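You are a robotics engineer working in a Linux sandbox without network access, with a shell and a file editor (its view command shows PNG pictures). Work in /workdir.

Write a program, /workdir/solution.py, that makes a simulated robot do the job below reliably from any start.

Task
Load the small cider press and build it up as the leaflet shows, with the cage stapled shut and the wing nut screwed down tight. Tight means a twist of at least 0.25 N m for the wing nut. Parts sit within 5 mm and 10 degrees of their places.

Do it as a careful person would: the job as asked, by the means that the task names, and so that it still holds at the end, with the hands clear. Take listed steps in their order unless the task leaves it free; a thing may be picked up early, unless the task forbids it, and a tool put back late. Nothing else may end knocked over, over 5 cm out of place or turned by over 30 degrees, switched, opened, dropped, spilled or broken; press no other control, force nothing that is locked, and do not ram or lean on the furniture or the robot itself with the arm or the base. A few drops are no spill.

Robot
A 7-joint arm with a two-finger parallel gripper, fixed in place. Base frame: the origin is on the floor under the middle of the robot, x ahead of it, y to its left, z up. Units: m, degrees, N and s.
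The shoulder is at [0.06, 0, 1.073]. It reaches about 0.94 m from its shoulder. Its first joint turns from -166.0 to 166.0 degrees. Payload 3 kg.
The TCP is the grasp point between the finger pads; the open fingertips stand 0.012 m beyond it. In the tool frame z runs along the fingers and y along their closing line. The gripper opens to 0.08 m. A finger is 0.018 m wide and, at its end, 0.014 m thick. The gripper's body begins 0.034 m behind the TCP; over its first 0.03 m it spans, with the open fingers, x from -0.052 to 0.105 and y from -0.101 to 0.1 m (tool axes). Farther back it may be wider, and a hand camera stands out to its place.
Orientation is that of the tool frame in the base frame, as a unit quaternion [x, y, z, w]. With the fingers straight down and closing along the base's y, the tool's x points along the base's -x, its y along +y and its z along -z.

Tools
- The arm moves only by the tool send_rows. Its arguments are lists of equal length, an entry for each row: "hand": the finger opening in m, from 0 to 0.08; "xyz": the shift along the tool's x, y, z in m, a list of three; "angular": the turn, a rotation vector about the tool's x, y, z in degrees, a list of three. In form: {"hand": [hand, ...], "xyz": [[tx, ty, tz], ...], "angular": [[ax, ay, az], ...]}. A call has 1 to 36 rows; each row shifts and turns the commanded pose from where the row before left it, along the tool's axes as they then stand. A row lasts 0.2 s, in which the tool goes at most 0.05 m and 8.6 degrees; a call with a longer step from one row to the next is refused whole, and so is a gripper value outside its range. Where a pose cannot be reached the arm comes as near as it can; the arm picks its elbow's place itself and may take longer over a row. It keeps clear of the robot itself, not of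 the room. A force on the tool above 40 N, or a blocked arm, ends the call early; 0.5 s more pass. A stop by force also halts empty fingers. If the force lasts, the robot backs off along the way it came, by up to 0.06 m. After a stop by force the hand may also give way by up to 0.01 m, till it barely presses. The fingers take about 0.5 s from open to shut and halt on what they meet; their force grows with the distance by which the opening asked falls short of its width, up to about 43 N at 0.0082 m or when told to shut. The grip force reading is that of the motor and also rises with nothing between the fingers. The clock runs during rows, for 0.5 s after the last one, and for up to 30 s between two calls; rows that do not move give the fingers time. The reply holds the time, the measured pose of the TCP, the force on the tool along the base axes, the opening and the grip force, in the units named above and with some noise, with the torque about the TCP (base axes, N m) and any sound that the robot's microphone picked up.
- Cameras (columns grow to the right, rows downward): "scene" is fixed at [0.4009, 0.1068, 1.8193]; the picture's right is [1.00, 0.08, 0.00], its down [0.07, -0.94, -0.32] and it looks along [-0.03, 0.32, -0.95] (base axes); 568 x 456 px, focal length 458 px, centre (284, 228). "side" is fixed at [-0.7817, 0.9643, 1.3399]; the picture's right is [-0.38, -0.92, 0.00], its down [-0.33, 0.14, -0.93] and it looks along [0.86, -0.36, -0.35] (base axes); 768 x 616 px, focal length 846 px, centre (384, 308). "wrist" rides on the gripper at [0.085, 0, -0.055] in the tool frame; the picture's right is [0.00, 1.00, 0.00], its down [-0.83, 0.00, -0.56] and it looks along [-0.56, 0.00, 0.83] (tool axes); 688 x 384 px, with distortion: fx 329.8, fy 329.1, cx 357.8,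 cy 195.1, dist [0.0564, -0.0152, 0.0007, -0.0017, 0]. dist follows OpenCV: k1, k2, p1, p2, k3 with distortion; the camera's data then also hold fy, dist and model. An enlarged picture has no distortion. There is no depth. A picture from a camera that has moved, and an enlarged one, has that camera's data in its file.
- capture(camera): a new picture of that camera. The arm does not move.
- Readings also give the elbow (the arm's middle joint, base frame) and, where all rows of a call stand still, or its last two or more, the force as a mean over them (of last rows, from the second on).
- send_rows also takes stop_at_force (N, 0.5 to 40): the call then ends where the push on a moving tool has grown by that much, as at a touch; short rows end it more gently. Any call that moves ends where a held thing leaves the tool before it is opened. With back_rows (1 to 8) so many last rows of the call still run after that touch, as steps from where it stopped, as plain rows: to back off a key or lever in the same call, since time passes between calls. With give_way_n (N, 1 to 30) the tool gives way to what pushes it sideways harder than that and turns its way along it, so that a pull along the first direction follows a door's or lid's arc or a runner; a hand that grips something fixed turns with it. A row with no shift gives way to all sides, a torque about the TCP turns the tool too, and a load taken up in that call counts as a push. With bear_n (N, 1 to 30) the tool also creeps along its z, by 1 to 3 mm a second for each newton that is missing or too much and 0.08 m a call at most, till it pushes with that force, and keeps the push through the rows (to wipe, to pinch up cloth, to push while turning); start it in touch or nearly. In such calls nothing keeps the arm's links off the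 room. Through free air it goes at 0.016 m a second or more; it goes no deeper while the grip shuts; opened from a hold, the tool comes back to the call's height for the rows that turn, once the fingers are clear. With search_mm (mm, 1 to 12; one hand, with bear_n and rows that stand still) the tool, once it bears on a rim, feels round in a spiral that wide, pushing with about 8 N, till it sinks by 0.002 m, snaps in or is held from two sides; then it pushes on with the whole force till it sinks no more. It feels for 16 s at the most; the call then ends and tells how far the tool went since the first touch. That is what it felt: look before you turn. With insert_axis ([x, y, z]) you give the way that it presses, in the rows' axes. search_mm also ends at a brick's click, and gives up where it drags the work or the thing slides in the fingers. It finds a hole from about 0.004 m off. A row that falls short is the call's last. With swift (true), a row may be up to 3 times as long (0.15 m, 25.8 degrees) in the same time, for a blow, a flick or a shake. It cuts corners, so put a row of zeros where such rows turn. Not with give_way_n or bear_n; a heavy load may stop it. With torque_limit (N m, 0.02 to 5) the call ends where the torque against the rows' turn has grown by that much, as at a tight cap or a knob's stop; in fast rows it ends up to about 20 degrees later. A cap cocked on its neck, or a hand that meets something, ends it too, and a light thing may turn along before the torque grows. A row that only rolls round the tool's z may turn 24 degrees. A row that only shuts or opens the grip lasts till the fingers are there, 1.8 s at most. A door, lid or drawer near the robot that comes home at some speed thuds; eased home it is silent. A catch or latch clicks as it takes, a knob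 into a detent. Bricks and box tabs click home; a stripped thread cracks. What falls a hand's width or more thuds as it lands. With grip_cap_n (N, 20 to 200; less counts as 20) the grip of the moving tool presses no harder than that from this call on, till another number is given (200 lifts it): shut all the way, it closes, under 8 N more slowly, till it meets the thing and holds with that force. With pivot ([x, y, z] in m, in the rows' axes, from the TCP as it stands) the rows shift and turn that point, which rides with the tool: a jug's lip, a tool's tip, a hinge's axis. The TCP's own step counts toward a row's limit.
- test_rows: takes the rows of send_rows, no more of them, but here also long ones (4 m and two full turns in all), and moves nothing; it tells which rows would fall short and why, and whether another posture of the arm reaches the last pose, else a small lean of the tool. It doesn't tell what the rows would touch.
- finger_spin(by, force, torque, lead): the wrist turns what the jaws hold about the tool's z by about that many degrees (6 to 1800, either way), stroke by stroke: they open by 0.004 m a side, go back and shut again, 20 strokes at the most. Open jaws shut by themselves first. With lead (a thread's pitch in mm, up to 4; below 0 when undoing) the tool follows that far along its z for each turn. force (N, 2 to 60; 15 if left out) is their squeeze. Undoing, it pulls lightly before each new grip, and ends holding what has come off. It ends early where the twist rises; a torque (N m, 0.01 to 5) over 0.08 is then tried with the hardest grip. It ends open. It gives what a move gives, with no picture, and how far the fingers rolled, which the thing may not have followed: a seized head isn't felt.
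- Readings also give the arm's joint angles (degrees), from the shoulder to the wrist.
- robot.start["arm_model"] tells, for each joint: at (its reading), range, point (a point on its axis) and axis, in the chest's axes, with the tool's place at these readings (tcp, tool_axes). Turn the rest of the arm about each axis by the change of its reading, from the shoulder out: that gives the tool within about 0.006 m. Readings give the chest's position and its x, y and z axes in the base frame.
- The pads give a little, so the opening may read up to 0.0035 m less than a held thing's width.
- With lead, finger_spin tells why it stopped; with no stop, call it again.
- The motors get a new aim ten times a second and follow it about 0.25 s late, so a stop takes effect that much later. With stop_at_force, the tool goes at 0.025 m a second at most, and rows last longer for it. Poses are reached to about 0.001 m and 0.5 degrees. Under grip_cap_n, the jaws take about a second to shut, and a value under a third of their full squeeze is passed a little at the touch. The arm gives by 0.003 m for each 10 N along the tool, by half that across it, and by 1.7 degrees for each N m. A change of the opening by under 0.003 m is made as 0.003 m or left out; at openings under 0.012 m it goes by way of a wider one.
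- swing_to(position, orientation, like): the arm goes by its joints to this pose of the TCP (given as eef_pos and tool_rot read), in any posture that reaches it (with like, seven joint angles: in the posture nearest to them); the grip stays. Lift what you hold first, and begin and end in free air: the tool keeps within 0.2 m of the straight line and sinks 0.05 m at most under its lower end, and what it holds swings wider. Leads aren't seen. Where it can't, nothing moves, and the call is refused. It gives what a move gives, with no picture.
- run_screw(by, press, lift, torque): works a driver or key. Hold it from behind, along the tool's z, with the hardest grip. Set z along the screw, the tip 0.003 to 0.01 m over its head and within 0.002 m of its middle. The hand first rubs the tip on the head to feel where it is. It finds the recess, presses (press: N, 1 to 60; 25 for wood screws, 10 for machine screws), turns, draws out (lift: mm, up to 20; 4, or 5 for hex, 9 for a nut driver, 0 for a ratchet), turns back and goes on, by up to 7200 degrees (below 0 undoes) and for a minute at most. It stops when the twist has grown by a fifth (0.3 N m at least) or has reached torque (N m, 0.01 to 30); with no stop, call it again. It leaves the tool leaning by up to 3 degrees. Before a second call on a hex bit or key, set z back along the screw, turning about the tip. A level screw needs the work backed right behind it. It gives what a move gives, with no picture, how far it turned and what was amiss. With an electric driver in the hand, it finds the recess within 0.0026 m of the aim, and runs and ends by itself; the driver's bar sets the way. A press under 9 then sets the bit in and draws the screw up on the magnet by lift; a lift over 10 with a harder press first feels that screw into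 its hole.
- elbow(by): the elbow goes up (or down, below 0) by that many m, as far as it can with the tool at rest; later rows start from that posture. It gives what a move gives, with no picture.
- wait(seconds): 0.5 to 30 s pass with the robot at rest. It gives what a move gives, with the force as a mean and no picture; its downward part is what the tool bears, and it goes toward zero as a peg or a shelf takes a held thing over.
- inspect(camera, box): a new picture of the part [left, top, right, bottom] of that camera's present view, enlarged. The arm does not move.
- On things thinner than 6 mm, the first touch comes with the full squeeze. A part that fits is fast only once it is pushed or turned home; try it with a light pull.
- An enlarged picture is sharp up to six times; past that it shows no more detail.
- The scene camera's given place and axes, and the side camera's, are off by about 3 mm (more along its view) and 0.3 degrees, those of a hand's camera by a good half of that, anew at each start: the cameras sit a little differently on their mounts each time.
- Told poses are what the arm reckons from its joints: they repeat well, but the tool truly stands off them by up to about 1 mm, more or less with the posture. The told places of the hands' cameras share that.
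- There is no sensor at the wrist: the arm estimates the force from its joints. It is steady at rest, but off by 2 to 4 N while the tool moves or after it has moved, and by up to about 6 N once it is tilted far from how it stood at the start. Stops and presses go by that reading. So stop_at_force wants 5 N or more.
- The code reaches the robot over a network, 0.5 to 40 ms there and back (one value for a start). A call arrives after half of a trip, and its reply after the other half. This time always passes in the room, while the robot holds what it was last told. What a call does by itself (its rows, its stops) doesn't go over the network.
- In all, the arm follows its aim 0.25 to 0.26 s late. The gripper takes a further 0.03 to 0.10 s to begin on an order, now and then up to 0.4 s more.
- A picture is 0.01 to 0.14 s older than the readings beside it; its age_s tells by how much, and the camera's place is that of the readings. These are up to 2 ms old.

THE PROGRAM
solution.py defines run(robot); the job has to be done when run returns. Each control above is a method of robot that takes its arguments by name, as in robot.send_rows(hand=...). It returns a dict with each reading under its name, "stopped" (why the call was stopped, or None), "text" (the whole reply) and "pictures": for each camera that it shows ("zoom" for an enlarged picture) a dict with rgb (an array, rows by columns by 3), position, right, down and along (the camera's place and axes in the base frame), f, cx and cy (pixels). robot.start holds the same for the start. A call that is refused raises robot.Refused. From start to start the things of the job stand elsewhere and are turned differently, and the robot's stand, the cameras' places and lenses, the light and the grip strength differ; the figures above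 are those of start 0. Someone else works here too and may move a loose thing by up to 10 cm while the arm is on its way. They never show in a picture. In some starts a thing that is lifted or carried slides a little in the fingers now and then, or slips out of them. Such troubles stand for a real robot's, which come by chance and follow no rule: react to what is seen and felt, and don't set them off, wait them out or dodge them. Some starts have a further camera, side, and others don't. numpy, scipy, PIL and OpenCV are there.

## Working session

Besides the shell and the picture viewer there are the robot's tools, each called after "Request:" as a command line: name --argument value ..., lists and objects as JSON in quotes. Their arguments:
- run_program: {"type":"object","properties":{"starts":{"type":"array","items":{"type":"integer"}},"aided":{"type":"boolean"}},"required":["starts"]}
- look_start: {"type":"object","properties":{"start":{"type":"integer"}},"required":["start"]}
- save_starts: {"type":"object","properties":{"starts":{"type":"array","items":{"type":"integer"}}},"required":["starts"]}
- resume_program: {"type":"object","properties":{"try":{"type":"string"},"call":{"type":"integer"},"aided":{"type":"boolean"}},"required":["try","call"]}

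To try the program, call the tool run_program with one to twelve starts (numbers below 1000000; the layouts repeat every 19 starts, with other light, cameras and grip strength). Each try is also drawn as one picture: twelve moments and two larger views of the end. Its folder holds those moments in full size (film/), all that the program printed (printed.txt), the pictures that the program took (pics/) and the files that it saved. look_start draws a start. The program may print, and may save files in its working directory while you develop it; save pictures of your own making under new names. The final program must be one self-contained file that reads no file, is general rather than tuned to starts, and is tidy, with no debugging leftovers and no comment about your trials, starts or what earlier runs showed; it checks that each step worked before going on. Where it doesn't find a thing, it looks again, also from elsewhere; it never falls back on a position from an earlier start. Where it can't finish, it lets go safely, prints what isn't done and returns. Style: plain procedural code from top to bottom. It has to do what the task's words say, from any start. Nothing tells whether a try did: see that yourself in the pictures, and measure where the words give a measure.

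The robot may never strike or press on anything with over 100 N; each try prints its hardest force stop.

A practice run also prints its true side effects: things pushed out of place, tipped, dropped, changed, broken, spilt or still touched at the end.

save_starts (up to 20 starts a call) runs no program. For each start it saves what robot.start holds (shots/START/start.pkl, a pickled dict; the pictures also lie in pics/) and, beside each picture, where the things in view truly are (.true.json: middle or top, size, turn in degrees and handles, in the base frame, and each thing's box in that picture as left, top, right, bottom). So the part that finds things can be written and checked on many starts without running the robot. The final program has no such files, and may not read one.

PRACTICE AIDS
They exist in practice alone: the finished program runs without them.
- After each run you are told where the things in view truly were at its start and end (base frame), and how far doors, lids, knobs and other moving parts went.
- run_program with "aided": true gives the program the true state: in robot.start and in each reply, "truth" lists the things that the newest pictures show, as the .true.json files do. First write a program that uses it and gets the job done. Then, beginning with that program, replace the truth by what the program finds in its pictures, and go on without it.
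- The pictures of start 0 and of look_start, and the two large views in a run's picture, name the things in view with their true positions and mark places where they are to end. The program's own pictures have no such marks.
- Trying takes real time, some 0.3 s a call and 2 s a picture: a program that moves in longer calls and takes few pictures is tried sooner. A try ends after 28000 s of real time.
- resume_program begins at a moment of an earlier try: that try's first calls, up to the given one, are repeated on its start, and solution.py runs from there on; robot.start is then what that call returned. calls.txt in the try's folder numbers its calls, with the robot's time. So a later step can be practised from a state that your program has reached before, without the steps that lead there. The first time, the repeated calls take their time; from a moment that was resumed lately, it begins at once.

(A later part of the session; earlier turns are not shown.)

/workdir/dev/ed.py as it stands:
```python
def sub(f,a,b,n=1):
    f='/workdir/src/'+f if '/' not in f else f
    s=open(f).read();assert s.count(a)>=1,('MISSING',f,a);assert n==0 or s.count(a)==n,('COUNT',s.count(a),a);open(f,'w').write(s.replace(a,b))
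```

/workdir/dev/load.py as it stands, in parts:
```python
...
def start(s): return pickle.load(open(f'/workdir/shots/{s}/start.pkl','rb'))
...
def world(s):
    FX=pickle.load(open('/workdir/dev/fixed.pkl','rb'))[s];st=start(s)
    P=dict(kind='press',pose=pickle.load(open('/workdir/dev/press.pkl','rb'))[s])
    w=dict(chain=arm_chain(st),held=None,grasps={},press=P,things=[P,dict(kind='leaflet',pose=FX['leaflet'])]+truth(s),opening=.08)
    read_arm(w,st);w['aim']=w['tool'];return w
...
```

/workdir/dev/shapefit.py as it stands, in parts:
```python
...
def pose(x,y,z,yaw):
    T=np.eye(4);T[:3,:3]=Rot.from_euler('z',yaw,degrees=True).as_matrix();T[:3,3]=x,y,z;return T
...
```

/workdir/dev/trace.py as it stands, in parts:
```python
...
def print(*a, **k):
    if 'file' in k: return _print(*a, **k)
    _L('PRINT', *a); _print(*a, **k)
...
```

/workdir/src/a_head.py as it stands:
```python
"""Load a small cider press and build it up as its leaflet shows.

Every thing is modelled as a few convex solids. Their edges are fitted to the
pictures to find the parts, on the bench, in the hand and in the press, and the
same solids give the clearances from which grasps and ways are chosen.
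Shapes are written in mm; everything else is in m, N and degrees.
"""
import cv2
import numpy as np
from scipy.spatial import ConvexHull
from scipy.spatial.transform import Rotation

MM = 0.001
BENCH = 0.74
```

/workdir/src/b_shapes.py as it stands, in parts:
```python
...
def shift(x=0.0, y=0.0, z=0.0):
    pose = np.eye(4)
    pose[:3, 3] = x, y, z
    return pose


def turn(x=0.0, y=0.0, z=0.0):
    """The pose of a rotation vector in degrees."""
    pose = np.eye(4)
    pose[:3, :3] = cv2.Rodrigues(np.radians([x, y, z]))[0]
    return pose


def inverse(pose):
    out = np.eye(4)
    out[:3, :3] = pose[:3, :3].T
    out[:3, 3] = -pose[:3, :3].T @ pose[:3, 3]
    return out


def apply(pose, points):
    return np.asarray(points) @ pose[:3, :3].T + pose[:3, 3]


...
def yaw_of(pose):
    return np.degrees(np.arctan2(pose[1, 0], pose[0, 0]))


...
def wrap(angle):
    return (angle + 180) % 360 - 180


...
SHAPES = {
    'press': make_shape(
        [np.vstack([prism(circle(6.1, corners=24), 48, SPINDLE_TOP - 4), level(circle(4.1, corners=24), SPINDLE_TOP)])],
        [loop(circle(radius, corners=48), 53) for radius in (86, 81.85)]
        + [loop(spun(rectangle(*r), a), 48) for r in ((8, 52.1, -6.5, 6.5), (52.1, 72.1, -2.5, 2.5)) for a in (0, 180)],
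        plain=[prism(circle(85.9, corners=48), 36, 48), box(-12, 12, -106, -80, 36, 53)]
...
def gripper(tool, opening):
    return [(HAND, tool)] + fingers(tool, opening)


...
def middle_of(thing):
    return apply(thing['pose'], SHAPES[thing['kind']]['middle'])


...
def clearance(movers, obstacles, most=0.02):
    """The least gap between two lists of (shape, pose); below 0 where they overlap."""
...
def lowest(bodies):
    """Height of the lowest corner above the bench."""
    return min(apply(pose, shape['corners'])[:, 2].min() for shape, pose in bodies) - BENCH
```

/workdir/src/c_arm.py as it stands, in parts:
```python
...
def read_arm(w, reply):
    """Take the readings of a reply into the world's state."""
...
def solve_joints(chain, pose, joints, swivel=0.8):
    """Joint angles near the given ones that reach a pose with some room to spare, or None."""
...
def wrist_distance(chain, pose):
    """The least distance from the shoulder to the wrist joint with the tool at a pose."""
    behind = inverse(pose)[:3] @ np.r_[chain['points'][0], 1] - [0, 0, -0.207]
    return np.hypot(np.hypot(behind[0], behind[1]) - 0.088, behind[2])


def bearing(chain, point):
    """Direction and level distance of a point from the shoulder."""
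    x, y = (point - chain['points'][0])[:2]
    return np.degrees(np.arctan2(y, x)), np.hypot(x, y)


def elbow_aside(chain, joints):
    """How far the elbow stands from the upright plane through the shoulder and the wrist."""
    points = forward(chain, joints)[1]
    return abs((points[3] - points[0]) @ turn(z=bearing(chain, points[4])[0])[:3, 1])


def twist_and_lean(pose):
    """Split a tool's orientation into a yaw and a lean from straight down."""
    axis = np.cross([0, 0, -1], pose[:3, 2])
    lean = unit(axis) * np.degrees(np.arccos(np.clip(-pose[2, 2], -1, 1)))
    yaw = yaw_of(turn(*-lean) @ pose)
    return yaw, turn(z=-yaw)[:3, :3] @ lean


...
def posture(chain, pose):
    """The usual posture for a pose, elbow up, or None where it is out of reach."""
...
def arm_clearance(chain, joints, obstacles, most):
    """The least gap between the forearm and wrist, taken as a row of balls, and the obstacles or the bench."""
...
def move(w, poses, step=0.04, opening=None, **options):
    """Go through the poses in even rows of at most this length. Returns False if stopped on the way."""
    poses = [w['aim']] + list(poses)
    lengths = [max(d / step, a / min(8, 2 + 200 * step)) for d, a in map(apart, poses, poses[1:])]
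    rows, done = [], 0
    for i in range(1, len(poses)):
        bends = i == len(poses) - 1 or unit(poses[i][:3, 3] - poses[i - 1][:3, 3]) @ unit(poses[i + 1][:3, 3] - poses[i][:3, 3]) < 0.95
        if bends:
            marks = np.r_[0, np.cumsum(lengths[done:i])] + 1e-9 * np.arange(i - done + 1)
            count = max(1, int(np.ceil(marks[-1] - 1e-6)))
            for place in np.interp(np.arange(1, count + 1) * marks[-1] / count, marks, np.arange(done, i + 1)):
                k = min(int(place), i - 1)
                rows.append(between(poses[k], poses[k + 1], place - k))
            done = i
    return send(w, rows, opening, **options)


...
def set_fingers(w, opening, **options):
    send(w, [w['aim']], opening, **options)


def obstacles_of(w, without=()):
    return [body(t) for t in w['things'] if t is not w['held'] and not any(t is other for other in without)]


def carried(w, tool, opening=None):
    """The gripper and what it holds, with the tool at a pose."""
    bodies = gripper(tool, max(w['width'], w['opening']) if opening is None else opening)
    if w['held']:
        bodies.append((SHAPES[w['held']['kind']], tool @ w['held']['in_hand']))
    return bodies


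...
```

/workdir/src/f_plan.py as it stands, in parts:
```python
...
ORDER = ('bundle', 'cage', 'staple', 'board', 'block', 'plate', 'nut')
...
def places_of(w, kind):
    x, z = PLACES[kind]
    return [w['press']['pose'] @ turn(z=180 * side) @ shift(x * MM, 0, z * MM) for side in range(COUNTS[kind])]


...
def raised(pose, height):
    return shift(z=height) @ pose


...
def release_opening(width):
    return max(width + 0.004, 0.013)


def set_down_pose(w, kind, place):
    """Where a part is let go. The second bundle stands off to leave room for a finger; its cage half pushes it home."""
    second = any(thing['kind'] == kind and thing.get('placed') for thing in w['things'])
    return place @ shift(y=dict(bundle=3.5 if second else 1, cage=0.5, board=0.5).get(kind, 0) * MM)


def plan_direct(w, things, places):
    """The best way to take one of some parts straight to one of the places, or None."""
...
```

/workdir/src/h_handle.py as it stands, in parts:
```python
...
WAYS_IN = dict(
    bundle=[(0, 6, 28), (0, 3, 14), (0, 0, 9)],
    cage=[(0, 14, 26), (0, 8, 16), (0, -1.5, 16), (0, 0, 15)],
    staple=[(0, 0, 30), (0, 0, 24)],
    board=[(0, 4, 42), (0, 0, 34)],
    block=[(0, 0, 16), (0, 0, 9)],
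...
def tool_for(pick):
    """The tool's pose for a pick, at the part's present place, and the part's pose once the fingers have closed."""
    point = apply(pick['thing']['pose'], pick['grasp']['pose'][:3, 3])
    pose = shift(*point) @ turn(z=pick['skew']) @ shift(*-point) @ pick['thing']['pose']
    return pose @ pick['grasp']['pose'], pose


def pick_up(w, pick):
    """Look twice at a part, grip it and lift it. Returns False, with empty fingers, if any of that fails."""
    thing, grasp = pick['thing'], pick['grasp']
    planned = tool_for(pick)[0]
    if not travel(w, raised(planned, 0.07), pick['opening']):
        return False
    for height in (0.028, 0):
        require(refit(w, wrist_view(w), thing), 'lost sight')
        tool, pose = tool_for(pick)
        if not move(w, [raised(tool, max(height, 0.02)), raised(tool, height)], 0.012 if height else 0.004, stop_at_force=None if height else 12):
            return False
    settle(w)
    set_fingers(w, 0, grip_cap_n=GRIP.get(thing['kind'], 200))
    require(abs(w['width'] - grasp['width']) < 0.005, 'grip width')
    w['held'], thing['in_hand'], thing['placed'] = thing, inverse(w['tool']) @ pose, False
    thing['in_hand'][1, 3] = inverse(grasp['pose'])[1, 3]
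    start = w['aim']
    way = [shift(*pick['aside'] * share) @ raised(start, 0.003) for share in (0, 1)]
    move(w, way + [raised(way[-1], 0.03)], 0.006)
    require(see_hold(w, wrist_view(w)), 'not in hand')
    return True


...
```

```bash
cd /workdir && cat dev/trace.py dev/load.py dev/t7.py dev/t8.py sh.py dev/ed.py; ls runs runs/011_start1 | head -80; tail -30 runs/011_start1/log.txt
```

```text
# ---- development trace (not part of the final program)
import pickle as _pk, time as _tm, os as _os, traceback as _tb
_log = open('log.txt', 'w', buffering=1); _T0 = _tm.time(); _S = dict(n=0, v=0, w=None, depth=0)
np.set_printoptions(precision=2, suppress=True, linewidth=200)
def _L(*a): print(f"[{_S['n']} {_tm.time() - _T0:.0f}s]", *a, file=_log)
_print = print
def print(*a, **k):
    if 'file' in k: return _print(*a, **k)
    _L('PRINT', *a); _print(*a, **k)
def _d(a, b):
    e = inverse(a) @ b; return f"{np.round(e[:3, 3] / MM, 1)} {np.round(rotation_of(e), 1)}"
class _Rob:
    def __init__(s, r): s.r = r; s.start = r.start; s.Refused = r.Refused
    def __getattr__(s, name):
        def f(**k):
            _S['n'] += 1; out = getattr(s.r, name)(**k)
            if name not in ('inspect', 'capture'):
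                t = out['text']; extra = [l for l in t.split('\n') if l.split(':')[0] not in ('time_s', 'eef_pos', 'tool_rot', 'force', 'moment', 'grip_width', 'gripper_force', 'joint angles', 'elbow', 'chest position', 'chest axes', 'mean force', "joints allow a turn about the tool's z of")]
                if extra or out['stopped']: _L('  ', name, {a: b for a, b in k.items() if a not in ('hand', 'xyz', 'angular')}, 'F', out['force'], 'M', out['moment'], 'w', out['grip_width'], extra)
                _S['t'] = out.get('time_s')
            return out
        return f
def _state(w): return {k: v for k, v in w.items() if k not in ('robot', 'grasps')}
def _wrap(name, before=None, after=None):
    g = globals()
    if name not in g: return
    f = g[name]
    def h(*a, **k):
        c = before(*a, **k) if before else None
        r = f(*a, **k)
        if after: after(r, c, *a, **k)
        return r
    g[name] = h
def _keep(r, c, w, *a, **k):
    _S['v'] += 1; r['id'] = _S['v']
    d = {k: v for k, v in r.items() if k not in ('log', 'hand', 'rgb')}; d['width'] = w['width']
    d['things'] = [dict(t) for t in w['things']]; d['held'] = [i for i, t in enumerate(w['things']) if t is w['held']]
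    d['png'] = cv2.imencode('.png', r['rgb'])[1]; _pk.dump(d, open(f"v{_S['v']:03d}.pkl", 'wb'))
_wrap('wrist_view', None, _keep); _wrap('scene_view', None, _keep)
_wrap('refit', lambda w, v, t, *a, **k: t['pose'], lambda r, c, w, v, t, *a, **k: _L('refit', 'v%d' % v['id'], t['kind'], r, _d(c, t['pose']), round(edge_support(v, *body(t), others_in_view(w, t)), 2)))
_wrap('see_hold', lambda w, v: w['held']['in_hand'], lambda r, c, w, v: _L('hold', 'v%d' % v['id'], r, _d(np.eye(4), w['held']['in_hand'] @ inverse(c)), round(edge_support(v, SHAPES[w['held']['kind']], v['tool'] @ w['held']['in_hand']), 2), 'w', w['width']))
_wrap('see_press', lambda w, v: w['press']['pose'], lambda r, c, w, v: _L('press', 'v%d' % v['id'], _d(c, w['press']['pose'])))
_wrap('travel', None, lambda r, c, w, *a, **k: r or _pk.dump((_state(w), a), open(f"fail{_S['n']:03d}.pkl", 'wb')) or _L('travel failed', w['joints'], _d(a[0], w['tool'])))
def _snap(w, tag): _pk.dump(_state(w), open(f"w{_S['n']:03d}.pkl", 'wb')); _L('==', tag, 't', _S.get('t'))
_wrap('pick_up', lambda w, p: _snap(w, f"pick {p['thing']['kind']} {middle_of(p['thing']).round(3).tolist()} at {(p['grasp']['pose'][:3, 3] / MM).round()} lean {p['grasp']['lean']} skew {p['skew']} cost {p['cost']:.1f} aside {p['aside'] / MM}"))
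_wrap('screw_down', lambda w, *a: _snap(w, 'screw'))
_wrap('measure_press', None, lambda r, c, w: _L('survey', [t['kind'][:2] for t in w['things']], 'mount', _d(np.eye(4), w['mount_error']['wrist'])))
_run = run
def run(robot):
    try: _run(_Rob(robot))
    except Exception: _L(_tb.format_exc()); raise
    _L('end', _S.get('t'))
import glob,sys,pickle,json
for _f in sorted(glob.glob('/workdir/src/*.py')): exec(compile(open(_f).read(),_f,'exec'))
NAMES={'pulp bundle':('bundle',31),'cage half':('cage',34.4),'cage staple':('staple',0),'half-moon board':('board',31),'press block':('block',0),'pressure plate':('plate',0),'wing nut':('nut',0),'staple block':('holder',0)}
def from_truth(t):
    k,o=NAMES[t['name']]
    return dict(kind=k,pose=shift(t['centre'][0],t['centre'][1],t['foot_top_z'][0]+(0.021 if k=='staple' else 0))@turn(z=t['yaw'])@shift(y=-o*MM))
def truth(s):
    T={}
    for c in ['scene','wrist','side']:
        for t in json.load(open(f'/workdir/shots/{s}/pics/000_{c}.true.json'))['things']:T[(t['name'],tuple(t['centre']))]=t
    L=[from_truth(t) for t in T.values() if t['name']!='staple block']
    st=[t for t in L if t['kind']=='staple'];h=between(st[0]['pose'],st[1]['pose'],.5);h[2,3]=.74
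    return L+[dict(kind='holder',pose=h)]
def start(s): return pickle.load(open(f'/workdir/shots/{s}/start.pkl','rb'))
def views(s):
    f=sorted(glob.glob(f'/workdir/runs/*_start{s}/views.pkl'))[-1];d=pickle.load(open(f,'rb'))
    for v in d['V'].values(): v['log']=cv2.GaussianBlur(np.log(v['rgb'].astype(np.float32)+15),(0,0),0.7)
    return d
def save(name,ims,cols=3,scale=1):
    from PIL import Image
    ims=[cv2.resize(i,None,fx=scale,fy=scale,interpolation=cv2.INTER_AREA) if scale!=1 else i for i in ims]
    H=max(i.shape[0] for i in ims);W=max(i.shape[1] for i in ims);R=-(-len(ims)//cols);o=np.zeros((R*H,cols*W,3),np.uint8)
    for k,i in enumerate(ims):o[k//cols*H:k//cols*H+i.shape[0],k%cols*W:k%cols*W+i.shape[1]]=i
    Image.fromarray(o).save('/workdir/'+name)
def draw(view,bodies,im=None,col=(0,255,0),k=1,r=0):
    im=cv2.resize(view['rgb'],None,fx=k,fy=k,interpolation=cv2.INTER_CUBIC) if im is None else im
    for sh,p in bodies:
        px=seen_edges(view,sh,p,most=2000)[1]*k
        for x,y in px.astype(int): im[y:y+1+(k>1),x:x+1+(k>1)]=col
    return im
def world(s):
    FX=pickle.load(open('/workdir/dev/fixed.pkl','rb'))[s];st=start(s)
    P=dict(kind='press',pose=pickle.load(open('/workdir/dev/press.pkl','rb'))[s])
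    w=dict(chain=arm_chain(st),held=None,grasps={},press=P,things=[P,dict(kind='leaflet',pose=FX['leaflet'])]+truth(s),opening=.08)
    read_arm(w,st);w['aim']=w['tool'];return w
def vload(run,i):
    d=pickle.load(open(glob.glob(f'/workdir/runs/{run}*/v{i:03d}.pkl')[0],'rb'));d['rgb']=cv2.imdecode(d['png'],1)
    d['log']=cv2.GaussianBlur(np.log(d['rgb'].astype(np.float32)+15),(0,0),0.7);d['hand']=fingers(d['tool'],d['width']) if 'tool' in d else []
    return d
def vbodies(v): return [(SHAPES[t['kind']],v['tool']@t['in_hand'] if i in v['held'] else t['pose']) for i,t in enumerate(v['things'])]
def vdraw(v,k=1):
    im=cv2.resize(v['rgb'],None,fx=k,fy=k,interpolation=cv2.INTER_CUBIC);B=vbodies(v)
    for i,(sh,p) in enumerate(B):
        for x,y in (seen_edges(v,sh,p,B[:i]+B[i+1:]+v['hand'],most=900)[1]*k).astype(int): im[y,x]=(0,255,0)
    return im
def show(run,ids,cols=3,over=True,k=1): save('a.png',[vdraw(vload(run,i),k) if over else vload(run,i)['rgb'] for i in ids],cols)
exec(open('/workdir/dev/load.py').read())
import time,multiprocessing as mp
def one(s):
    w=world(s);line=f'{s}:';t0=time.time()
    for kind in ORDER:
        places=places_of(w,kind)
        while places:
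            things=[t for t in w['things'] if t['kind']==kind and not t.get('placed')]
            p=plan_direct(w,things,places)
            if p:
                t=p['thing'];goal=p['goal'];line+=(f" {kind[:2]}{p['cost']:.1f}/{p['grasp']['lean']}"+('A' if p['aside'].any() else '')) if p['cost']>2.2 or p['aside'].any() or s==1 else ''
            else:
                t=things[0];goal=places[0];b=best_pick(w,t)
                line+=f" [{kind} r{bearing(w['chain'],middle_of(t))[1]:.2f} d{np.linalg.norm((middle_of(t)-w['press']['pose'][:3,3])[:2]):.2f} "+(f"stage {b['cost']:.1f}/{b['grasp']['lean']}/{b['skew']}]" if b else 'NONE]')
                w0=world(s);b=best_pick(w0,[q for q in w0['things'] if np.allclose(q['pose'],t['pose'])][0]);line+=f"(early {b['cost']:.1f}/{b['grasp']['lean']}/{b['skew']})" if b else '(never)'
            t['pose']=goal;t['placed']=True;places=[q for q in places if np.linalg.norm(apply(q,SHAPES[kind]['middle'])-middle_of(t))>.005]
    print(line,f'{time.time()-t0:.0f}s',flush=True)
S=[int(a) for a in sys.argv[1:]] or range(19)
with mp.Pool(2) as p:p.map(one,S,1)
exec(open('/workdir/dev/load.py').read())
w=pickle.load(open('runs/011_start1/w090.pkl','rb'));w['grasps']={}
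t=[t for t in w['things'] if t['kind']=='cage' and not t.get('placed')]
ch=w['chain']
for g in grasps_of(w,'cage'):
    T=free_places(w,'cage')[0]@g['pose']
    c=tightness(w,T,.013,obstacles_of(w,t))
    if np.isfinite(c):print((g['pose'][:3,3]/MM).round(),round(yaw_of(g['pose'])),g['lean'],round(g['cost'],1),round(c,1),[round(wrist_distance(ch,raised(T,h)),3) for h in (0,.1,.17)],posture(ch,T).round(), (pick_option(w,t[0],g) or {}).get('cost'))
v=vload('011',22);w['things']=v['things'];w['held']=v['things'][v['held'][0]];w['aim']=w['tool']=v['tool'];w['width']=.01;w['opening']=0
w['joints']=np.array([38.6,68.7,26.6,45.5,-3.6,109.2,31.3])
print()
for h in np.arange(0,.2,.015):
    T=raised(w['aim'],h);j=solve_joints(ch,T,w['joints'])
    print(round(h,3),round(wrist_distance(ch,T),4),round(clearance(carried(w,T),obstacles_of(w)),4),None if j is None else round(arm_clearance(ch,j,obstacles_of(w),.05),4))
#!/usr/bin/env python3
# sh.py RUN id id ... : overlay of believed poses on saved views -> a.png  (env RAW=1: no overlay, COLS, K)
import sys,os
exec(open('/workdir/dev/load.py').read())
show(sys.argv[1],[int(a) for a in sys.argv[2:]],int(os.environ.get('COLS',3)),not os.environ.get('RAW'),float(os.environ.get('K',1)));print('ok')
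def sub(f,a,b,n=1):
    f='/workdir/src/'+f if '/' not in f else f
    s=open(f).read();assert s.count(a)>=1,('MISSING',f,a);assert n==0 or s.count(a)==n,('COUNT',s.count(a),a);open(f,'w').write(s.replace(a,b))
runs:
002_start0
003_start0
004_start0
005_start0
006_start0
006_start1
006_start2
007_start0
007_start1
008_start12
008_start13
008_start17
008_start3
008_start4
008_start8
008_start9
009_start10
009_start11
009_start14
009_start15
009_start16
009_start18
009_start5
009_start6
009_start7
010_start1
011_start1

runs/011_start1:
calls.txt
film
film.png
log.txt
pics
printed.txt
solution.py
v001.pkl
v002.pkl
v003.pkl
v004.pkl
v005.pkl
v006.pkl
v007.pkl
v008.pkl
v009.pkl
v010.pkl
v011.pkl
v012.pkl
v013.pkl
v014.pkl
v015.pkl
v016.pkl
v017.pkl
v018.pkl
v019.pkl
v020.pkl
v021.pkl
v022.pkl
w020.pkl
w044.pkl
w066.pkl
w090.pkl
[44 82s] PRINT bundle True [2.6 1.1 0. ] 2.5
[44 84s] == pick bundle [0.226, 0.404, 0.771] at [-19.  30.  56.] lean 17 skew 0 cost 1.7 aside [0. 0. 0.] t 71.5
[48 88s] refit v10 bundle True [ 0.3 -0.4 -0. ] [ 0.  -0.  -0.2] 0.83
[50 90s] refit v11 bundle True [-0.4  0.2 -0. ] [ 0.  -0.  -0.1] 0.82
[54 96s] hold v12 True [-0.5  0.2  0.6] [-0.8  1.2 -0.5] 0.83 w 0.0455
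[57 102s] hold v13 True [ 0.5 -0.2 -0.3] [-0.2 -0.2  0.3] 0.91 w 0.0455
[57 102s] press v13 [ 0.5 -0.2  0. ] [-0. -0. -0.]
[62 109s]    send_rows {'stop_at_force': 8} F [-0.4, 0.0, -2.4] M [-0.11, 0.25, 0.19] w 0.0455 ["stopped in row 5: the force on the tool changed by as much as was asked; the commanded pose now lies on the row's line, as far along as the tool got"]
[62 109s] PRINT bundle down [ 1.  -0.3 -3.8] 3.9 stopped in row 5: the force on the tool changed by as much as was asked; the commanded pose now lies on the row's line, as far along as the tool got [-0.4  0.  -2.4]
[66 112s] press v14 [-0.3  0.2  0. ] [ 0. -0. -0.]
[66 112s] refit v14 bundle True [-1.5  0.4  0. ] [-0.   0.  -0.6] 0.72
[66 112s] PRINT bundle True [-1.5  3.9  0. ] -0.6
[66 115s] == pick cage [0.638, 0.358, 0.786] at [ 0. 61. 86.] lean 52 skew 0 cost 0.8 aside [0. 0. 0.] t 100.7
[70 123s] refit v15 cage True [-1.1 -0.7  0. ] [-0.  -0.  -0.2] 0.86
[72 124s] refit v16 cage True [-0.1  0.2  0. ] [-0.   0.  -0.2] 0.86
[79 132s] hold v17 True [-0.1 -0.  -0. ] [ 1.5  0.1 -1.3] 0.79 w 0.01
[82 139s] hold v18 True [ 0.1 -0.1 -0.1] [ 0.1  0.  -0. ] 0.86 w 0.01
[82 139s] press v18 [0.1 1.2 0. ] [-0. -0. -0.]
[86 145s]    send_rows {'stop_at_force': 8} F [-1.0, -1.8, 1.9] M [0.19, 0.11, -0.01] w 0.01 ["stopped in row 7: the force on the tool changed by as much as was asked; the commanded pose now lies on the row's line, as far along as the tool got"]
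[86 145s] PRINT cage down [ 3.7 -0.2 -2. ] 4.2 stopped in row 7: the force on the tool changed by as much as was asked; the commanded pose now lies on the row's line, as far along as the tool got [-1.  -1.8  1.9]
[90 148s] press v19 [-0.4 -0.4  0. ] [-0.  0. -0.]
[90 148s] refit v19 cage True [ 1.8 -0.4  0. ] [-0.  -0.  -0.6] 0.76
[90 148s] PRINT cage True [1.8 0.1 0. ] -0.6
[90 152s] == pick cage [0.421, 0.577, 0.786] at [38. 48. 86.] lean 45 skew 0 cost 2.1 aside [0. 0. 0.] t 136.9
[94 158s] refit v20 cage True [-0.8  0.6  0. ] [-0.  -0.  -0.1] 0.83
[96 159s] refit v21 cage True [ 0.5 -0.2  0. ] [-0.   0.   0.1] 0.83
[103 166s] hold v22 True [ 0.3  0.1 -0. ] [-0.4 -1.  -2.9] 0.74 w 0.01
[103 167s] travel failed [ 38.6  68.7  26.6  45.5  -3.6 109.2  31.3] [-92.2  70.4 -51.3] [-49.6   0.7  46.2]
[103 167s] PRINT Not done: no way
[103 167s] end 154.8
```

View /workdir/runs/011_start1/film.png

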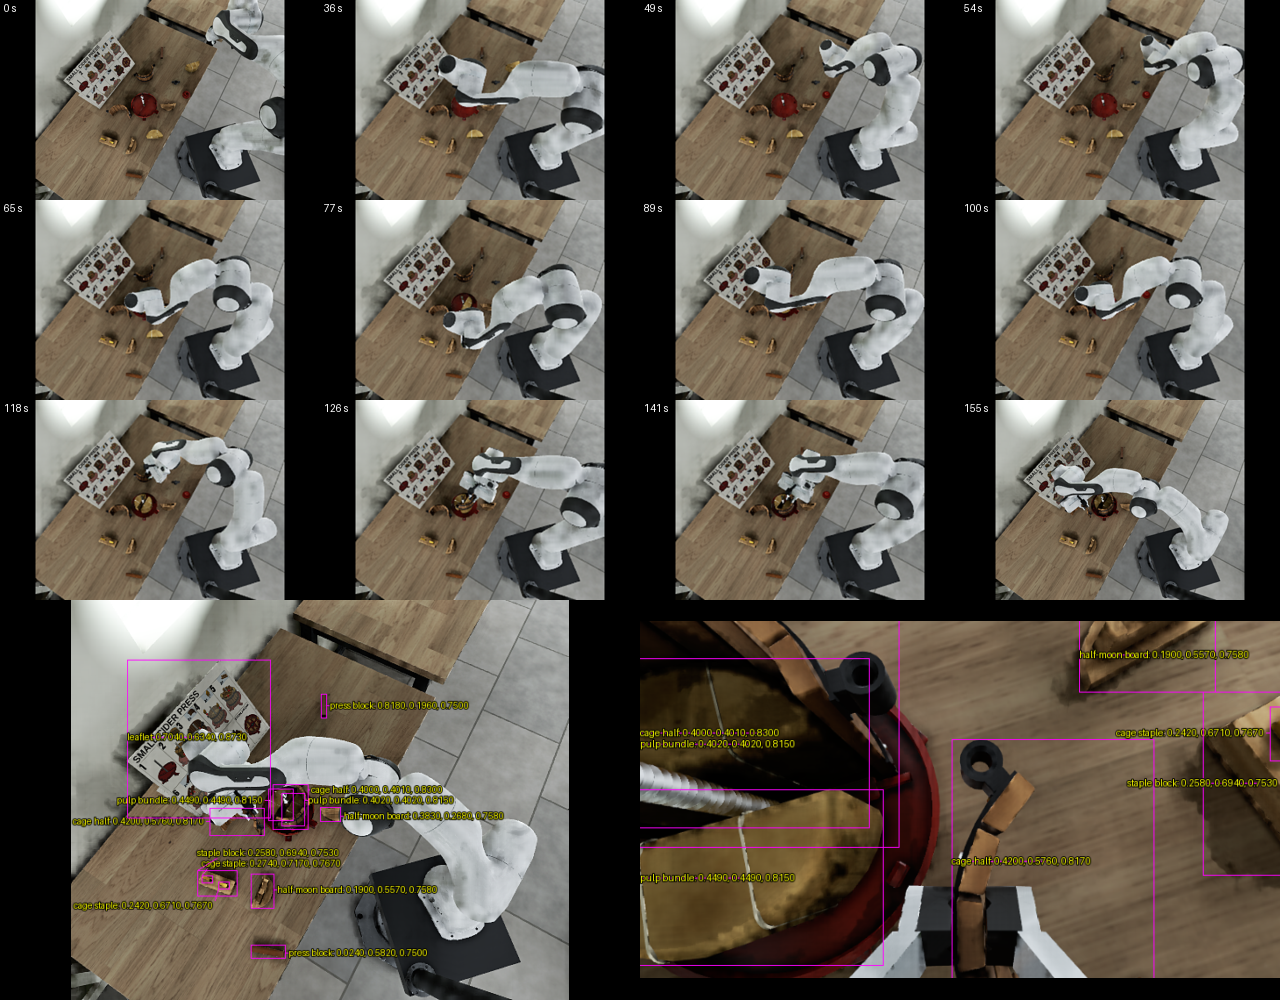

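```bash
cd /workdir && ls start0/pics; ls runs/011_start1/film; python3 - <<'E'
exec(open('/workdir/dev/load.py').read())
for s in range(19):
    w=world(s);P=w['press']['pose'];ch=w['chain']
    print(s,'press r %.2f az %.0f yawrel %.0f'%(bearing(ch,P[:3,3])[1],bearing(ch,P[:3,3])[0],wrap(yaw_of(P)+90-bearing(ch,P[:3,3])[0])),'sh',ch['points'][0].round(2),' '.join('%s%.2f/%.2f'%(t['kind'][:2],bearing(ch,middle_of(t))[1],np.linalg.norm((middle_of(t)-P[:3,3])[:2])) for t in w['things'][2:] if t['kind']!='staple'))
E
```

```text
000_scene.json
000_scene.png
000_side.json
000_side.png
000_wrist.json
000_wrist.png
00_0s.png
01_36s.png
02_49s.png
03_54s.png
04_65s.png
05_77s.png
06_89s.png
07_100s.png
08_118s.png
09_126s.png
10_141s.png
11_155s.png
0 press r 0.64 az 63 yawrel -18 sh [0.06 0.   1.07] bu0.52/0.15 ca0.83/0.25 bo0.65/0.12 bl0.69/0.24 bu0.53/0.47 ca0.71/0.14 bo0.61/0.21 bl0.47/0.35 pl0.73/0.32 nu0.61/0.38 ho0.75/0.36
1 press r 0.56 az 49 yawrel -4 sh [ 0.06 -0.    1.07] bu0.44/0.20 ca0.68/0.15 bo0.57/0.27 bl0.58/0.43 bu0.56/0.46 ca0.68/0.22 bo0.42/0.16 bl0.78/0.46 pl0.40/0.30 nu0.51/0.28 ho0.72/0.32
2 press r 0.62 az -35 yawrel -10 sh [0.06 0.   1.07] bu0.86/0.52 ca0.77/0.17 bo0.65/0.23 bl0.70/0.38 bu0.63/0.31 ca0.73/0.18 bo0.57/0.18 bl0.42/0.20 pl0.62/0.44 nu0.46/0.17 ho0.81/0.39
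3 press r 0.56 az 44 yawrel 1 sh [ 0.06 -0.    1.07] bu0.40/0.18 ca0.72/0.20 bo0.80/0.37 bl0.57/0.39 bu0.57/0.28 ca0.76/0.32 bo0.72/0.18 bl0.58/0.16 pl0.75/0.42 nu0.60/0.39 ho0.56/0.26
4 press r 0.56 az 49 yawrel -4 sh [ 0.06 -0.    1.07] bu0.60/0.42 ca0.71/0.24 bo0.68/0.14 bl0.48/0.22 bu0.40/0.16 ca0.64/0.19 bo0.58/0.46 bl0.45/0.26 pl0.69/0.48 nu0.69/0.35 ho0.61/0.31
5 press r 0.53 az 69 yawrel 21 sh [0.06 0.   1.07] bu0.37/0.17 ca0.59/0.19 bo0.70/0.18 bl0.45/0.24 bu0.65/0.39 ca0.69/0.19 bo0.64/0.23 bl0.50/0.21 pl0.87/0.44 nu0.72/0.36 ho0.54/0.38
6 press r 0.62 az 58 yawrel -13 sh [ 0.06 -0.    1.07] bu0.48/0.19 ca0.74/0.16 bo0.66/0.20 bl0.86/0.28 bu0.45/0.28 ca0.71/0.22 bo0.57/0.17 bl0.63/0.49 pl0.52/0.37 nu0.71/0.32 ho0.74/0.43
7 press r 0.61 az 49 yawrel -4 sh [ 0.06 -0.    1.07] bu0.49/0.17 ca0.76/0.15 bo0.76/0.39 bl0.64/0.42 bu0.50/0.28 ca0.71/0.22 bo0.60/0.19 bl0.44/0.17 pl0.73/0.41 nu0.80/0.23 ho0.69/0.26
8 press r 0.64 az 0 yawrel -0 sh [ 0.06 -0.    1.07] bu0.61/0.24 ca0.81/0.23 bo0.80/0.16 bl0.84/0.45 bu0.49/0.16 ca0.77/0.40 bo0.89/0.31 bl0.63/0.15 pl0.55/0.26 nu0.66/0.44 ho0.77/0.32
9 press r 0.64 az 4 yawrel -4 sh [0.06 0.   1.07] bu0.54/0.26 ca0.87/0.36 bo0.84/0.24 bl0.64/0.16 bu0.58/0.19 ca0.78/0.14 bo0.62/0.35 bl0.53/0.13 pl0.81/0.41 nu0.76/0.23 ho0.73/0.40
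10 press r 0.66 az 44 yawrel 1 sh [ 0.06 -0.    1.07] bu0.51/0.15 ca0.83/0.36 bo0.55/0.19 bl0.72/0.45 bu0.54/0.21 ca0.81/0.28 bo0.68/0.18 bl0.59/0.32 pl0.65/0.46 nu0.73/0.45 ho0.62/0.36
11 press r 0.61 az 54 yawrel -9 sh [0.06 0.   1.07] bu0.55/0.20 ca0.77/0.22 bo0.46/0.16 bl0.61/0.29 bu0.57/0.47 ca0.74/0.24 bo0.75/0.14 bl0.58/0.15 pl0.72/0.50 nu0.49/0.26 ho0.79/0.36
12 press r 0.61 az 54 yawrel -9 sh [0.06 0.   1.07] bu0.49/0.18 ca0.78/0.25 bo0.71/0.12 bl0.54/0.27 bu0.53/0.22 ca0.76/0.31 bo0.69/0.51 bl0.61/0.21 pl0.53/0.42 nu0.60/0.35 ho0.76/0.41
13 press r 0.57 az 54 yawrel -9 sh [ 0.06 -0.    1.07] bu0.47/0.20 ca0.71/0.15 bo0.60/0.16 bl0.60/0.38 bu0.42/0.17 ca0.69/0.20 bo0.44/0.18 bl0.59/0.34 pl0.57/0.49 nu0.41/0.33 ho0.71/0.29
14 press r 0.62 az 58 yawrel -13 sh [0.06 0.   1.07] bu0.62/0.18 ca0.76/0.26 bo0.74/0.44 bl0.50/0.18 bu0.46/0.19 ca0.67/0.15 bo0.61/0.30 bl0.74/0.36 pl0.53/0.47 nu0.76/0.27 ho0.61/0.29
15 press r 0.51 az 50 yawrel -5 sh [ 0.06 -0.    1.07] bu0.57/0.28 ca0.66/0.22 bo0.63/0.14 bl0.64/0.45 bu0.43/0.17 ca0.61/0.16 bo0.54/0.28 bl0.57/0.42 pl0.78/0.46 nu0.66/0.34 ho0.70/0.39
16 press r 0.66 az 49 yawrel -4 sh [ 0.06 -0.    1.07] bu0.61/0.31 ca0.81/0.18 bo0.82/0.31 bl0.84/0.48 bu0.51/0.15 ca0.81/0.25 bo0.67/0.20 bl0.77/0.39 pl0.53/0.29 nu0.68/0.34 ho0.72/0.38
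17 press r 0.66 az 44 yawrel 1 sh [0.06 0.   1.07] bu0.58/0.20 ca0.77/0.17 bo0.75/0.47 bl0.63/0.35 bu0.68/0.26 ca0.88/0.41 bo0.50/0.16 bl0.58/0.13 pl0.58/0.29 nu0.76/0.16 ho0.73/0.32
18 press r 0.66 az 53 yawrel -8 sh [ 0.06 -0.    1.07] bu0.72/0.25 ca0.80/0.16 bo0.57/0.19 bl0.82/0.33 bu0.53/0.17 ca0.78/0.35 bo0.58/0.26 bl0.45/0.23 pl0.66/0.46 nu0.49/0.33 ho0.72/0.37
```

```bash
cd /workdir && cp -r src src_old1 && python3 - <<'E'
exec(open('dev/ed.py').read())
s=open('src/c_arm.py').read()
i=s.index('def carried(')
s=s[:i]+'''def carried(w, tool):
    """The gripper and what it holds, with the tool at a pose."""
    bodies = gripper(tool, max(w['width'], w['opening']))
    if w['held']:
        bodies.append((SHAPES[w['held']['kind']], tool @ w['held']['in_hand']))
    return bodies


# ---------------------------------------------------------------- finding a way

PER_DEGREE = 0.004  # a state is the tool's point, yaw and lean, the angles counted as this many m a degree


def state_of(chain, pose, joints):
    """The state of a pose. Its yaw is not wrapped, so that it tells how the last joint stands."""
    yaw, lean = twist_and_lean(pose)
    near = 180 + bearing(chain, pose[:3, 3])[0] - joints[6]
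    return np.r_[pose[:3, 3], np.r_[near + wrap(yaw - near), lean[:2]] * PER_DEGREE]


def pose_of(state):
    return shift(*state[:3]) @ turn(z=state[3] / PER_DEGREE) @ turn(*state[4:] / PER_DEGREE) @ turn(x=180)


def room_at(w, pose, obstacles):
    bodies = carried(w, pose)
    return min(clearance(bodies, obstacles), lowest(bodies), bearing(w['chain'], pose[:3, 3])[1] - 0.3)


def joints_at(w, state, obstacles, joints=None):
    """Joint angles that reach a state with the arm clear, or None."""
    chain, azimuth = w['chain'], bearing(w['chain'], state[:3])[0]
    if joints is None:
        joints = np.array([azimuth, 35, 0, 90, 0, 55, 180 + azimuth - state[3] / PER_DEGREE])
    joints = solve_joints(chain, pose_of(state), joints, swivel=0.4)
    return joints if joints is not None and arm_clearance(chain, joints, obstacles, 0.005) >= 0.004 else None


def leg_between(w, a, b, obstacles, needed):
    """The poses and rooms along a straight line between two (state, joints), or None if it isn't free."""
    (start, joints), (end, last_joints) = a, b
    length, done, states, rooms = np.linalg.norm(end - start), 0.0, [], [0.008]
    if room_at(w, pose_of((start + end) / 2), obstacles) < needed((start + end) / 2):
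        return None
    while done < length:
        done = min(length, done + max(0.008, 1.6 * rooms[-1]))
        states.append(start + (end - start) * done / length)
        rooms.append(room_at(w, pose_of(states[-1]), obstacles))
        if rooms[-1] < needed(states[-1]):
            return None
    for state in states:
        joints = joints_at(w, state, obstacles, joints)
        if joints is None:
            return None
    return list(zip(map(pose_of, states), rooms[1:])) if abs(joints[6] - last_joints[6]) < 90 else None


def via_states(chain, start, end, scatter):
    """States that a way may pass: in rows above the straight line, or scattered about it."""
    low, high = sorted((start[2], end[2]))
    if not scatter:
        heights = np.unique(np.r_[np.arange(high, low, -0.035), np.arange(high, high + 0.2, 0.035)])
        states = np.array([np.r_[(start + share * (end - start))[:2], z, (start + share * (end - start))[3:]]
                           for share in (0, 0.35, 0.7, 1) for z in heights])
    else:
        chance = np.random.default_rng(scatter)
        shares = np.clip(chance.uniform(-0.4, 1.4, (50, 1)) + np.repeat(chance.normal(0, 0.1 * scatter, (50, 2)), 3, axis=1), 0, 1)
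        states = start + shares * (end - start) + scatter * chance.normal(0, [0.015, 0.015, 0, 0.02, 0, 0], (50, 6))
        states[:, 2] = chance.uniform(low + shares[:, 0] * (end[2] > start[2]) * (high - low), high + 0.1 + 0.04 * scatter)
    for i, state in enumerate(states):
        azimuth, radius = bearing(chain, state[:3])
        wanted = max(radius - 0.02 * scatter * (i % 3), min(0.42, bearing(chain, start[:3])[1], bearing(chain, end[:3])[1]))
        state[:2] += (wanted - radius) * turn(z=azimuth)[:2, 0]
    return states


def find_way(w, goal, goal_joints):
    """A short and low way to the goal, as (pose, room) pairs, or None.

    The best way through a net of states is tried leg by leg, and legs that are
    blocked are struck out. Near its ends a way may be as narrow as they are.
    """
    chain, obstacles = w['chain'], obstacles_of(w)
    nodes = [(state_of(chain, pose, joints), joints) for pose, joints in ((w['aim'], w['joints']), (goal, goal_joints))]
    ends = [(state, room_at(w, pose_of(state), obstacles) - 0.0015) for state, _ in nodes]
    legs = {}

    def needed(state):
        return min(0.016, *(room + 0.08 * np.linalg.norm(state - end) for end, room in ends))

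    for scatter in range(6):
        for state in via_states(chain, ends[0][0], ends[1][0], scatter):
            joints = joints_at(w, state, obstacles) if room_at(w, pose_of(state), obstacles) >= needed(state) else None
            if joints is not None:
                nodes.append((state, joints))
        states = np.array([state for state, _ in nodes])
        heights = (states[:, 2] + states[:, 2:3]) / 2 - BENCH
        costs = np.linalg.norm(states - states[:, None], axis=2) * (1 + 4 * heights * bool(w['held'])) + 0.02
        for _ in range(150):
            for pair in [pair for pair, leg in legs.items() if leg is None]:
                costs[pair] = np.inf
            before, route = dijkstra(costs, indices=0, return_predecessors=True)[1], [1]
            if before[1] < 0:
                break
            while route[0]:
                route.insert(0, before[route[0]])
            for pair in zip(route, route[1:]):
                if pair not in legs:
                    legs[pair] = leg_between(w, nodes[pair[0]], nodes[pair[1]], obstacles, needed)
                if legs[pair] is None:
                    break
            else:
                return [step for pair in zip(route, route[1:]) for step in legs[pair]]
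    return None


def travel(w, goal):
    """Go to a pose round everything, slowly where there is little room. Returns False if there is no way or the move was stopped."""
    goal_joints = posture(w['chain'], goal)
    way = None if goal_joints is None else find_way(w, goal, goal_joints)
    if way is None:
        return False
    steps = np.clip([2.2 * room for _, room in way], 0.008, 0.028 if w['held'] else 0.045)
    if way and not move(w, [pose for pose, _ in way], steps):
        return False
    if elbow_aside(w['chain'], w['joints']) > 0.08:
        read_arm(w, w['robot'].elbow(by=0.15))
    return True
'''
open('src/c_arm.py','w').write(s)
sub('c_arm.py','''    lengths = [max(d / step, a / min(8, 2 + 200 * step)) for d, a in map(apart, poses, poses[1:])]''',
'''    distances, angles = np.transpose(list(map(apart, poses, poses[1:])))
    lengths = np.maximum(distances / step, angles / np.minimum(8, 1 + 250 * step))''')
sub('c_arm.py','"""Go through the poses in even rows of at most this length.','"""Go through the poses in rows of at most this length (one, or one for each pose).')
sub('a_head.py','from scipy.spatial import ConvexHull','from scipy.sparse.csgraph import dijkstra\nfrom scipy.spatial import ConvexHull')
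sub('h_handle.py','''    if not travel(w, raised(planned, 0.07), pick['opening']):
        return False
''','''    if not travel(w, raised(planned, 0.07)):
        return False
    set_fingers(w, pick['opening'])
''')
E
cat > dev/t9.py <<'E'
# offline: all travels of all layouts
exec(open('/workdir/dev/load.py').read())
import time,multiprocessing as mp
def go(w,goal,tag,out):
    t0=time.process_time();gj=posture(w['chain'],goal);way=None if gj is None else find_way(w,goal,gj);dt=time.process_time()-t0
    if way is None: out.append(f'{tag} FAIL({gj is None}) {dt:.0f}s')
    else:
        top=max(p[2,3] for p,_ in way)-max(goal[2,3],w['aim'][2,3])
        if dt>4 or top>.11: out.append(f'{tag} {dt:.0f}s up{top:.2f} n{len(way)}')
    w['aim']=w['tool']=goal
    if gj is not None:w['joints']=gj
    return dt
def one(s):
    w=world(s);out=[];T=0
    for kind in ORDER:
        places=places_of(w,kind)
        while places:
            things=[t for t in w['things'] if t['kind']==kind and not t.get('placed')]
            p=plan_direct(w,things,places)
            if p:
                t=p['thing'];goal=p['goal'];tool=tool_for(p)[0]
                T+=go(w,raised(tool,.07),'to-'+kind,out)
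                w['held']=t;t['in_hand']=inverse(p['grasp']['pose']);w['opening']=0;w['width']=p['grasp']['width']
                w['aim']=shift(*p['aside'])@raised(tool,.033);w['joints']=solve_joints(w['chain'],w['aim'],w['joints'])
                T+=go(w,set_down_pose(w,kind,goal)@shift(*np.array(WAYS_IN[kind][0])*MM)@p['grasp']['pose'],'with-'+kind,out)
                w['held']=None;w['opening']=w['width']=release_opening(w['width']);w['aim']=raised(goal@p['grasp']['pose'],.07);w['joints']=solve_joints(w['chain'],w['aim'],w['joints'])
            else: t=things[0];goal=places[0]
            t['pose']=goal;t['placed']=True;places=[q for q in places if np.linalg.norm(apply(q,SHAPES[kind]['middle'])-middle_of(t))>.005]
    print(s,f'{T:.0f}s',out,flush=True)
S=[int(a) for a in sys.argv[1:]] or range(19)
with mp.Pool(2) as p:p.map(one,S,1)
E
export OMP_NUM_THREADS=1 OPENBLAS_NUM_THREADS=1; time python3 dev/t9.py 1 0 2 3
```

```text
0 23s ['with-bundle 3s up0.12 n32', 'with-cage FAIL(False) 5s', 'with-board 6s up0.12 n46']
1 31s ['with-cage FAIL(False) 6s', 'with-board 6s up0.07 n46', 'with-block 3s up0.12 n30']
3 30s ['with-bundle 6s up0.08 n23', 'with-cage FAIL(False) 5s', 'with-block 6s up0.08 n52']
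2 56s ['with-cage FAIL(False) 17s', 'with-cage FAIL(False) 5s', 'with-staple 16s up0.02 n33', 'with-block 4s up0.07 n48']
real	1m59.300s
user	3m36.874s
sys	0m0.624s
```

```bash
cd /workdir && cat > dev/t10.py <<'E'
exec(open('/workdir/dev/load.py').read())
import time
s=int(sys.argv[1]);w=world(s);ch=w['chain']
for kind in ORDER[:2]:
    places=places_of(w,kind)
    while places:
        things=[t for t in w['things'] if t['kind']==kind and not t.get('placed')]
        p=plan_direct(w,things,places);t=p['thing'];goal=p['goal'];tool=tool_for(p)[0]
        if kind=='cage':
            w['held']=t;t['in_hand']=inverse(p['grasp']['pose']);w['opening']=0;w['width']=p['grasp']['width']
            w['aim']=shift(*p['aside'])@raised(tool,.033);w['joints']=posture(ch,w['aim'])
            G=set_down_pose(w,kind,goal)@shift(*np.array(WAYS_IN[kind][0])*MM)@p['grasp']['pose'];gj=posture(ch,G);ob=obstacles_of(w)
            a,b=state_of(ch,w['aim'],w['joints']),state_of(ch,G,gj)
            print(p['grasp']['lean'],a.round(3),b.round(3),w['joints'].round(),gj.round())
            for nm,st,j in(('start',a,w['joints']),('goal',b,gj)):
                print(nm,[(round(room_at(w,pose_of(st+[0,0,h,0,0,0]),ob)*1e3,1),round(wrist_distance(ch,pose_of(st+[0,0,h,0,0,0])),3),joints_at(w,st+[0,0,h,0,0,0],ob) is not None) for h in (0,.01,.02,.04,.06,.09,.12,.16)])
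            t0=time.time();print(find_way(w,G,gj) is not None,time.time()-t0)
            w['held']=None
        t['pose']=goal;t['placed']=True;places=[q for q in places if np.linalg.norm(apply(q,SHAPES[kind]['middle'])-middle_of(t))>.005]
E
export OMP_NUM_THREADS=1 OPENBLAS_NUM_THREADS=1; python3 dev/t10.py 1 | sed 's/np.float64//g' & python3 dev/t10.py 2 > /tmp/o2; wait; sed 's/np.float64//g' /tmp/o2
```

```text
52 [ 0.612  0.35   0.859  0.42  -0.    -0.208] [ 0.371  0.371  0.896  0.54  -0.    -0.208] [ 20.  37.   3. 104.  67.  57.  49.] [ 33.  15.   2. 133.  60.  63.  37.]
start [(20.0, (0.543), True), (20.0, (0.542), True), (20.0, (0.541), True), (20.0, (0.539), True), (20.0, (0.537), True), (20.0, (0.537), True), (20.0, (0.538), True), (20.0, (0.541), True)]
goal [((6.3), (0.412), True), ((6.3), (0.411), True), ((6.3), (0.411), True), ((7.5), (0.411), True), (20.0, (0.411), True), (20.0, (0.414), True), (20.0, (0.418), True), (20.0, (0.426), True)]
True 5.021758079528809
45 [ 0.418  0.538  0.859  0.826 -0.    -0.18 ] [ 0.495  0.442  0.896  1.106 -0.    -0.18 ] [ 50.  66.   1.  45.  17. 110.  24.] [ 55.  45.  -1.  78. -28.  93. -34.]
start [((16.9), (0.71), True), ((16.9), (0.71), True), ((16.9), (0.71), True), ((20.0), (0.71), True), (20.0, (0.711), True), (20.0, (0.714), True), (20.0, (0.717), False), (20.0, (0.724), False)]
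goal [((6.3), (0.647), True), ((6.3), (0.647), True), ((6.3), (0.647), True), ((7.5), (0.648), True), (20.0, (0.65), True), (20.0, (0.654), True), (20.0, (0.659), True), (20.0, (0.667), True)]
False 8.184191226959229
52 [ 0.767 -0.394  0.859  1.13  -0.    -0.208] [ 0.548 -0.283  0.896  0.026 -0.    -0.208] [-22.  54.  -3.  75. -72.  39. -71.] [-37.  15.   3. 133. 109.  32.  39.]
start [((6.2), (0.641), True), ((6.2), (0.64), True), ((6.2), (0.638), True), (20.0, (0.636), True), (20.0, (0.634), True), (20.0, (0.632), True), (20.0, (0.632), True), (20.0, (0.634), True)]
goal [((6.3), (0.379), True), ((6.3), (0.377), True), ((6.3), (0.375), True), ((7.5), (0.372), True), (20.0, (0.371), True), (20.0, (0.37), True), (20.0, (0.371), True), (20.0, (0.376), True)]
False 22.355295658111572
45 [ 0.52  -0.508  0.859  0.106 -0.    -0.18 ] [ 0.636 -0.35   0.896  1.13  -0.    -0.18 ] [-58.  40.   2.  97.  57.  54.  57.] [-25.  29.  -3. 111. -78.  32. -64.]
start [(20.0, (0.577), True), (20.0, (0.576), True), (20.0, (0.575), True), (20.0, (0.574), True), (20.0, (0.573), True), (20.0, (0.573), True), (20.0, (0.575), True), (20.0, (0.58), True)]
goal [((-5.1), (0.505), True), ((-2.3), (0.504), True), ((4.8), (0.503), True), ((7.5), (0.502), True), (20.0, (0.501), True), (20.0, (0.502), True), (20.0, (0.505), True), (20.0, (0.511), True)]
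False 7.923913955688477
```

```bash
cd /workdir && cat >> dev/t10.py <<'E'
E
python3 - <<'E'
s=open('/workdir/dev/t10.py').read()
s=s.replace("            t0=time.time();print(find_way","""            if len(sys.argv)>2 and len(places)==1:
                for sc in (0,1,3):
                    V=via_states(ch,a,b,sc);r=np.array([room_at(w,pose_of(v),ob) for v in V]);j=np.array([joints_at(w,v,ob) is not None for v in V])
                    print(sc,len(V),(r>=.016).sum(),j.sum(),((r>=.016)&j).sum())
                for z in np.arange(.86,1.1,.03): print(round(z,2),[(round(room_at(w,pose_of(np.r_[(a+k*(b-a))[:2],z,(a+k*(b-a))[3:]]),ob)*1e3),int(joints_at(w,np.r_[(a+k*(b-a))[:2],z,(a+k*(b-a))[3:]],ob) is not None)) for k in np.linspace(0,1,9)])
            t0=time.time();print(find_way""")
open('/workdir/dev/t10.py','w').write(s)
E
export OMP_NUM_THREADS=1 OPENBLAS_NUM_THREADS=1; python3 dev/t10.py 1 x | sed 's/np.float64//g' | tail -13
```

```text
0 28 16 17 8
1 50 19 40 12
3 50 34 41 25
0.86 [(17, 1), (3, 0), (-5, 0), (-5, 0), (-14, 1), (-18, 1), (-15, 1), (-10, 1), (-6, 1)]
0.89 [(17, 1), (11, 0), (11, 0), (-2, 0), (-19, 1), (-21, 1), (-20, 1), (-13, 1), (6, 1)]
0.92 [(20, 1), (20, 0), (15, 0), (-1, 0), (-12, 1), (-12, 1), (-12, 1), (-12, 1), (6, 1)]
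0.95 [(20, 1), (20, 0), (19, 0), (18, 0), (8, 0), (6, 1), (14, 1), (18, 1), (18, 1)]
0.98 [(20, 0), (20, 0), (20, 0), (20, 0), (20, 0), (9, 1), (14, 1), (20, 1), (20, 1)]
1.01 [(20, 0), (20, 0), (20, 0), (20, 0), (20, 0), (9, 1), (14, 1), (20, 1), (20, 1)]
1.04 [(20, 0), (20, 0), (20, 0), (20, 0), (20, 0), (13, 0), (16, 1), (20, 1), (20, 1)]
1.07 [(20, 0), (20, 0), (20, 0), (20, 0), (20, 0), (20, 0), (20, 1), (20, 1), (20, 1)]
1.1 [(20, 0), (20, 0), (20, 0), (20, 0), (20, 0), (20, 0), (20, 0), (20, 1), (20, 1)]
False 6.584204435348511
```

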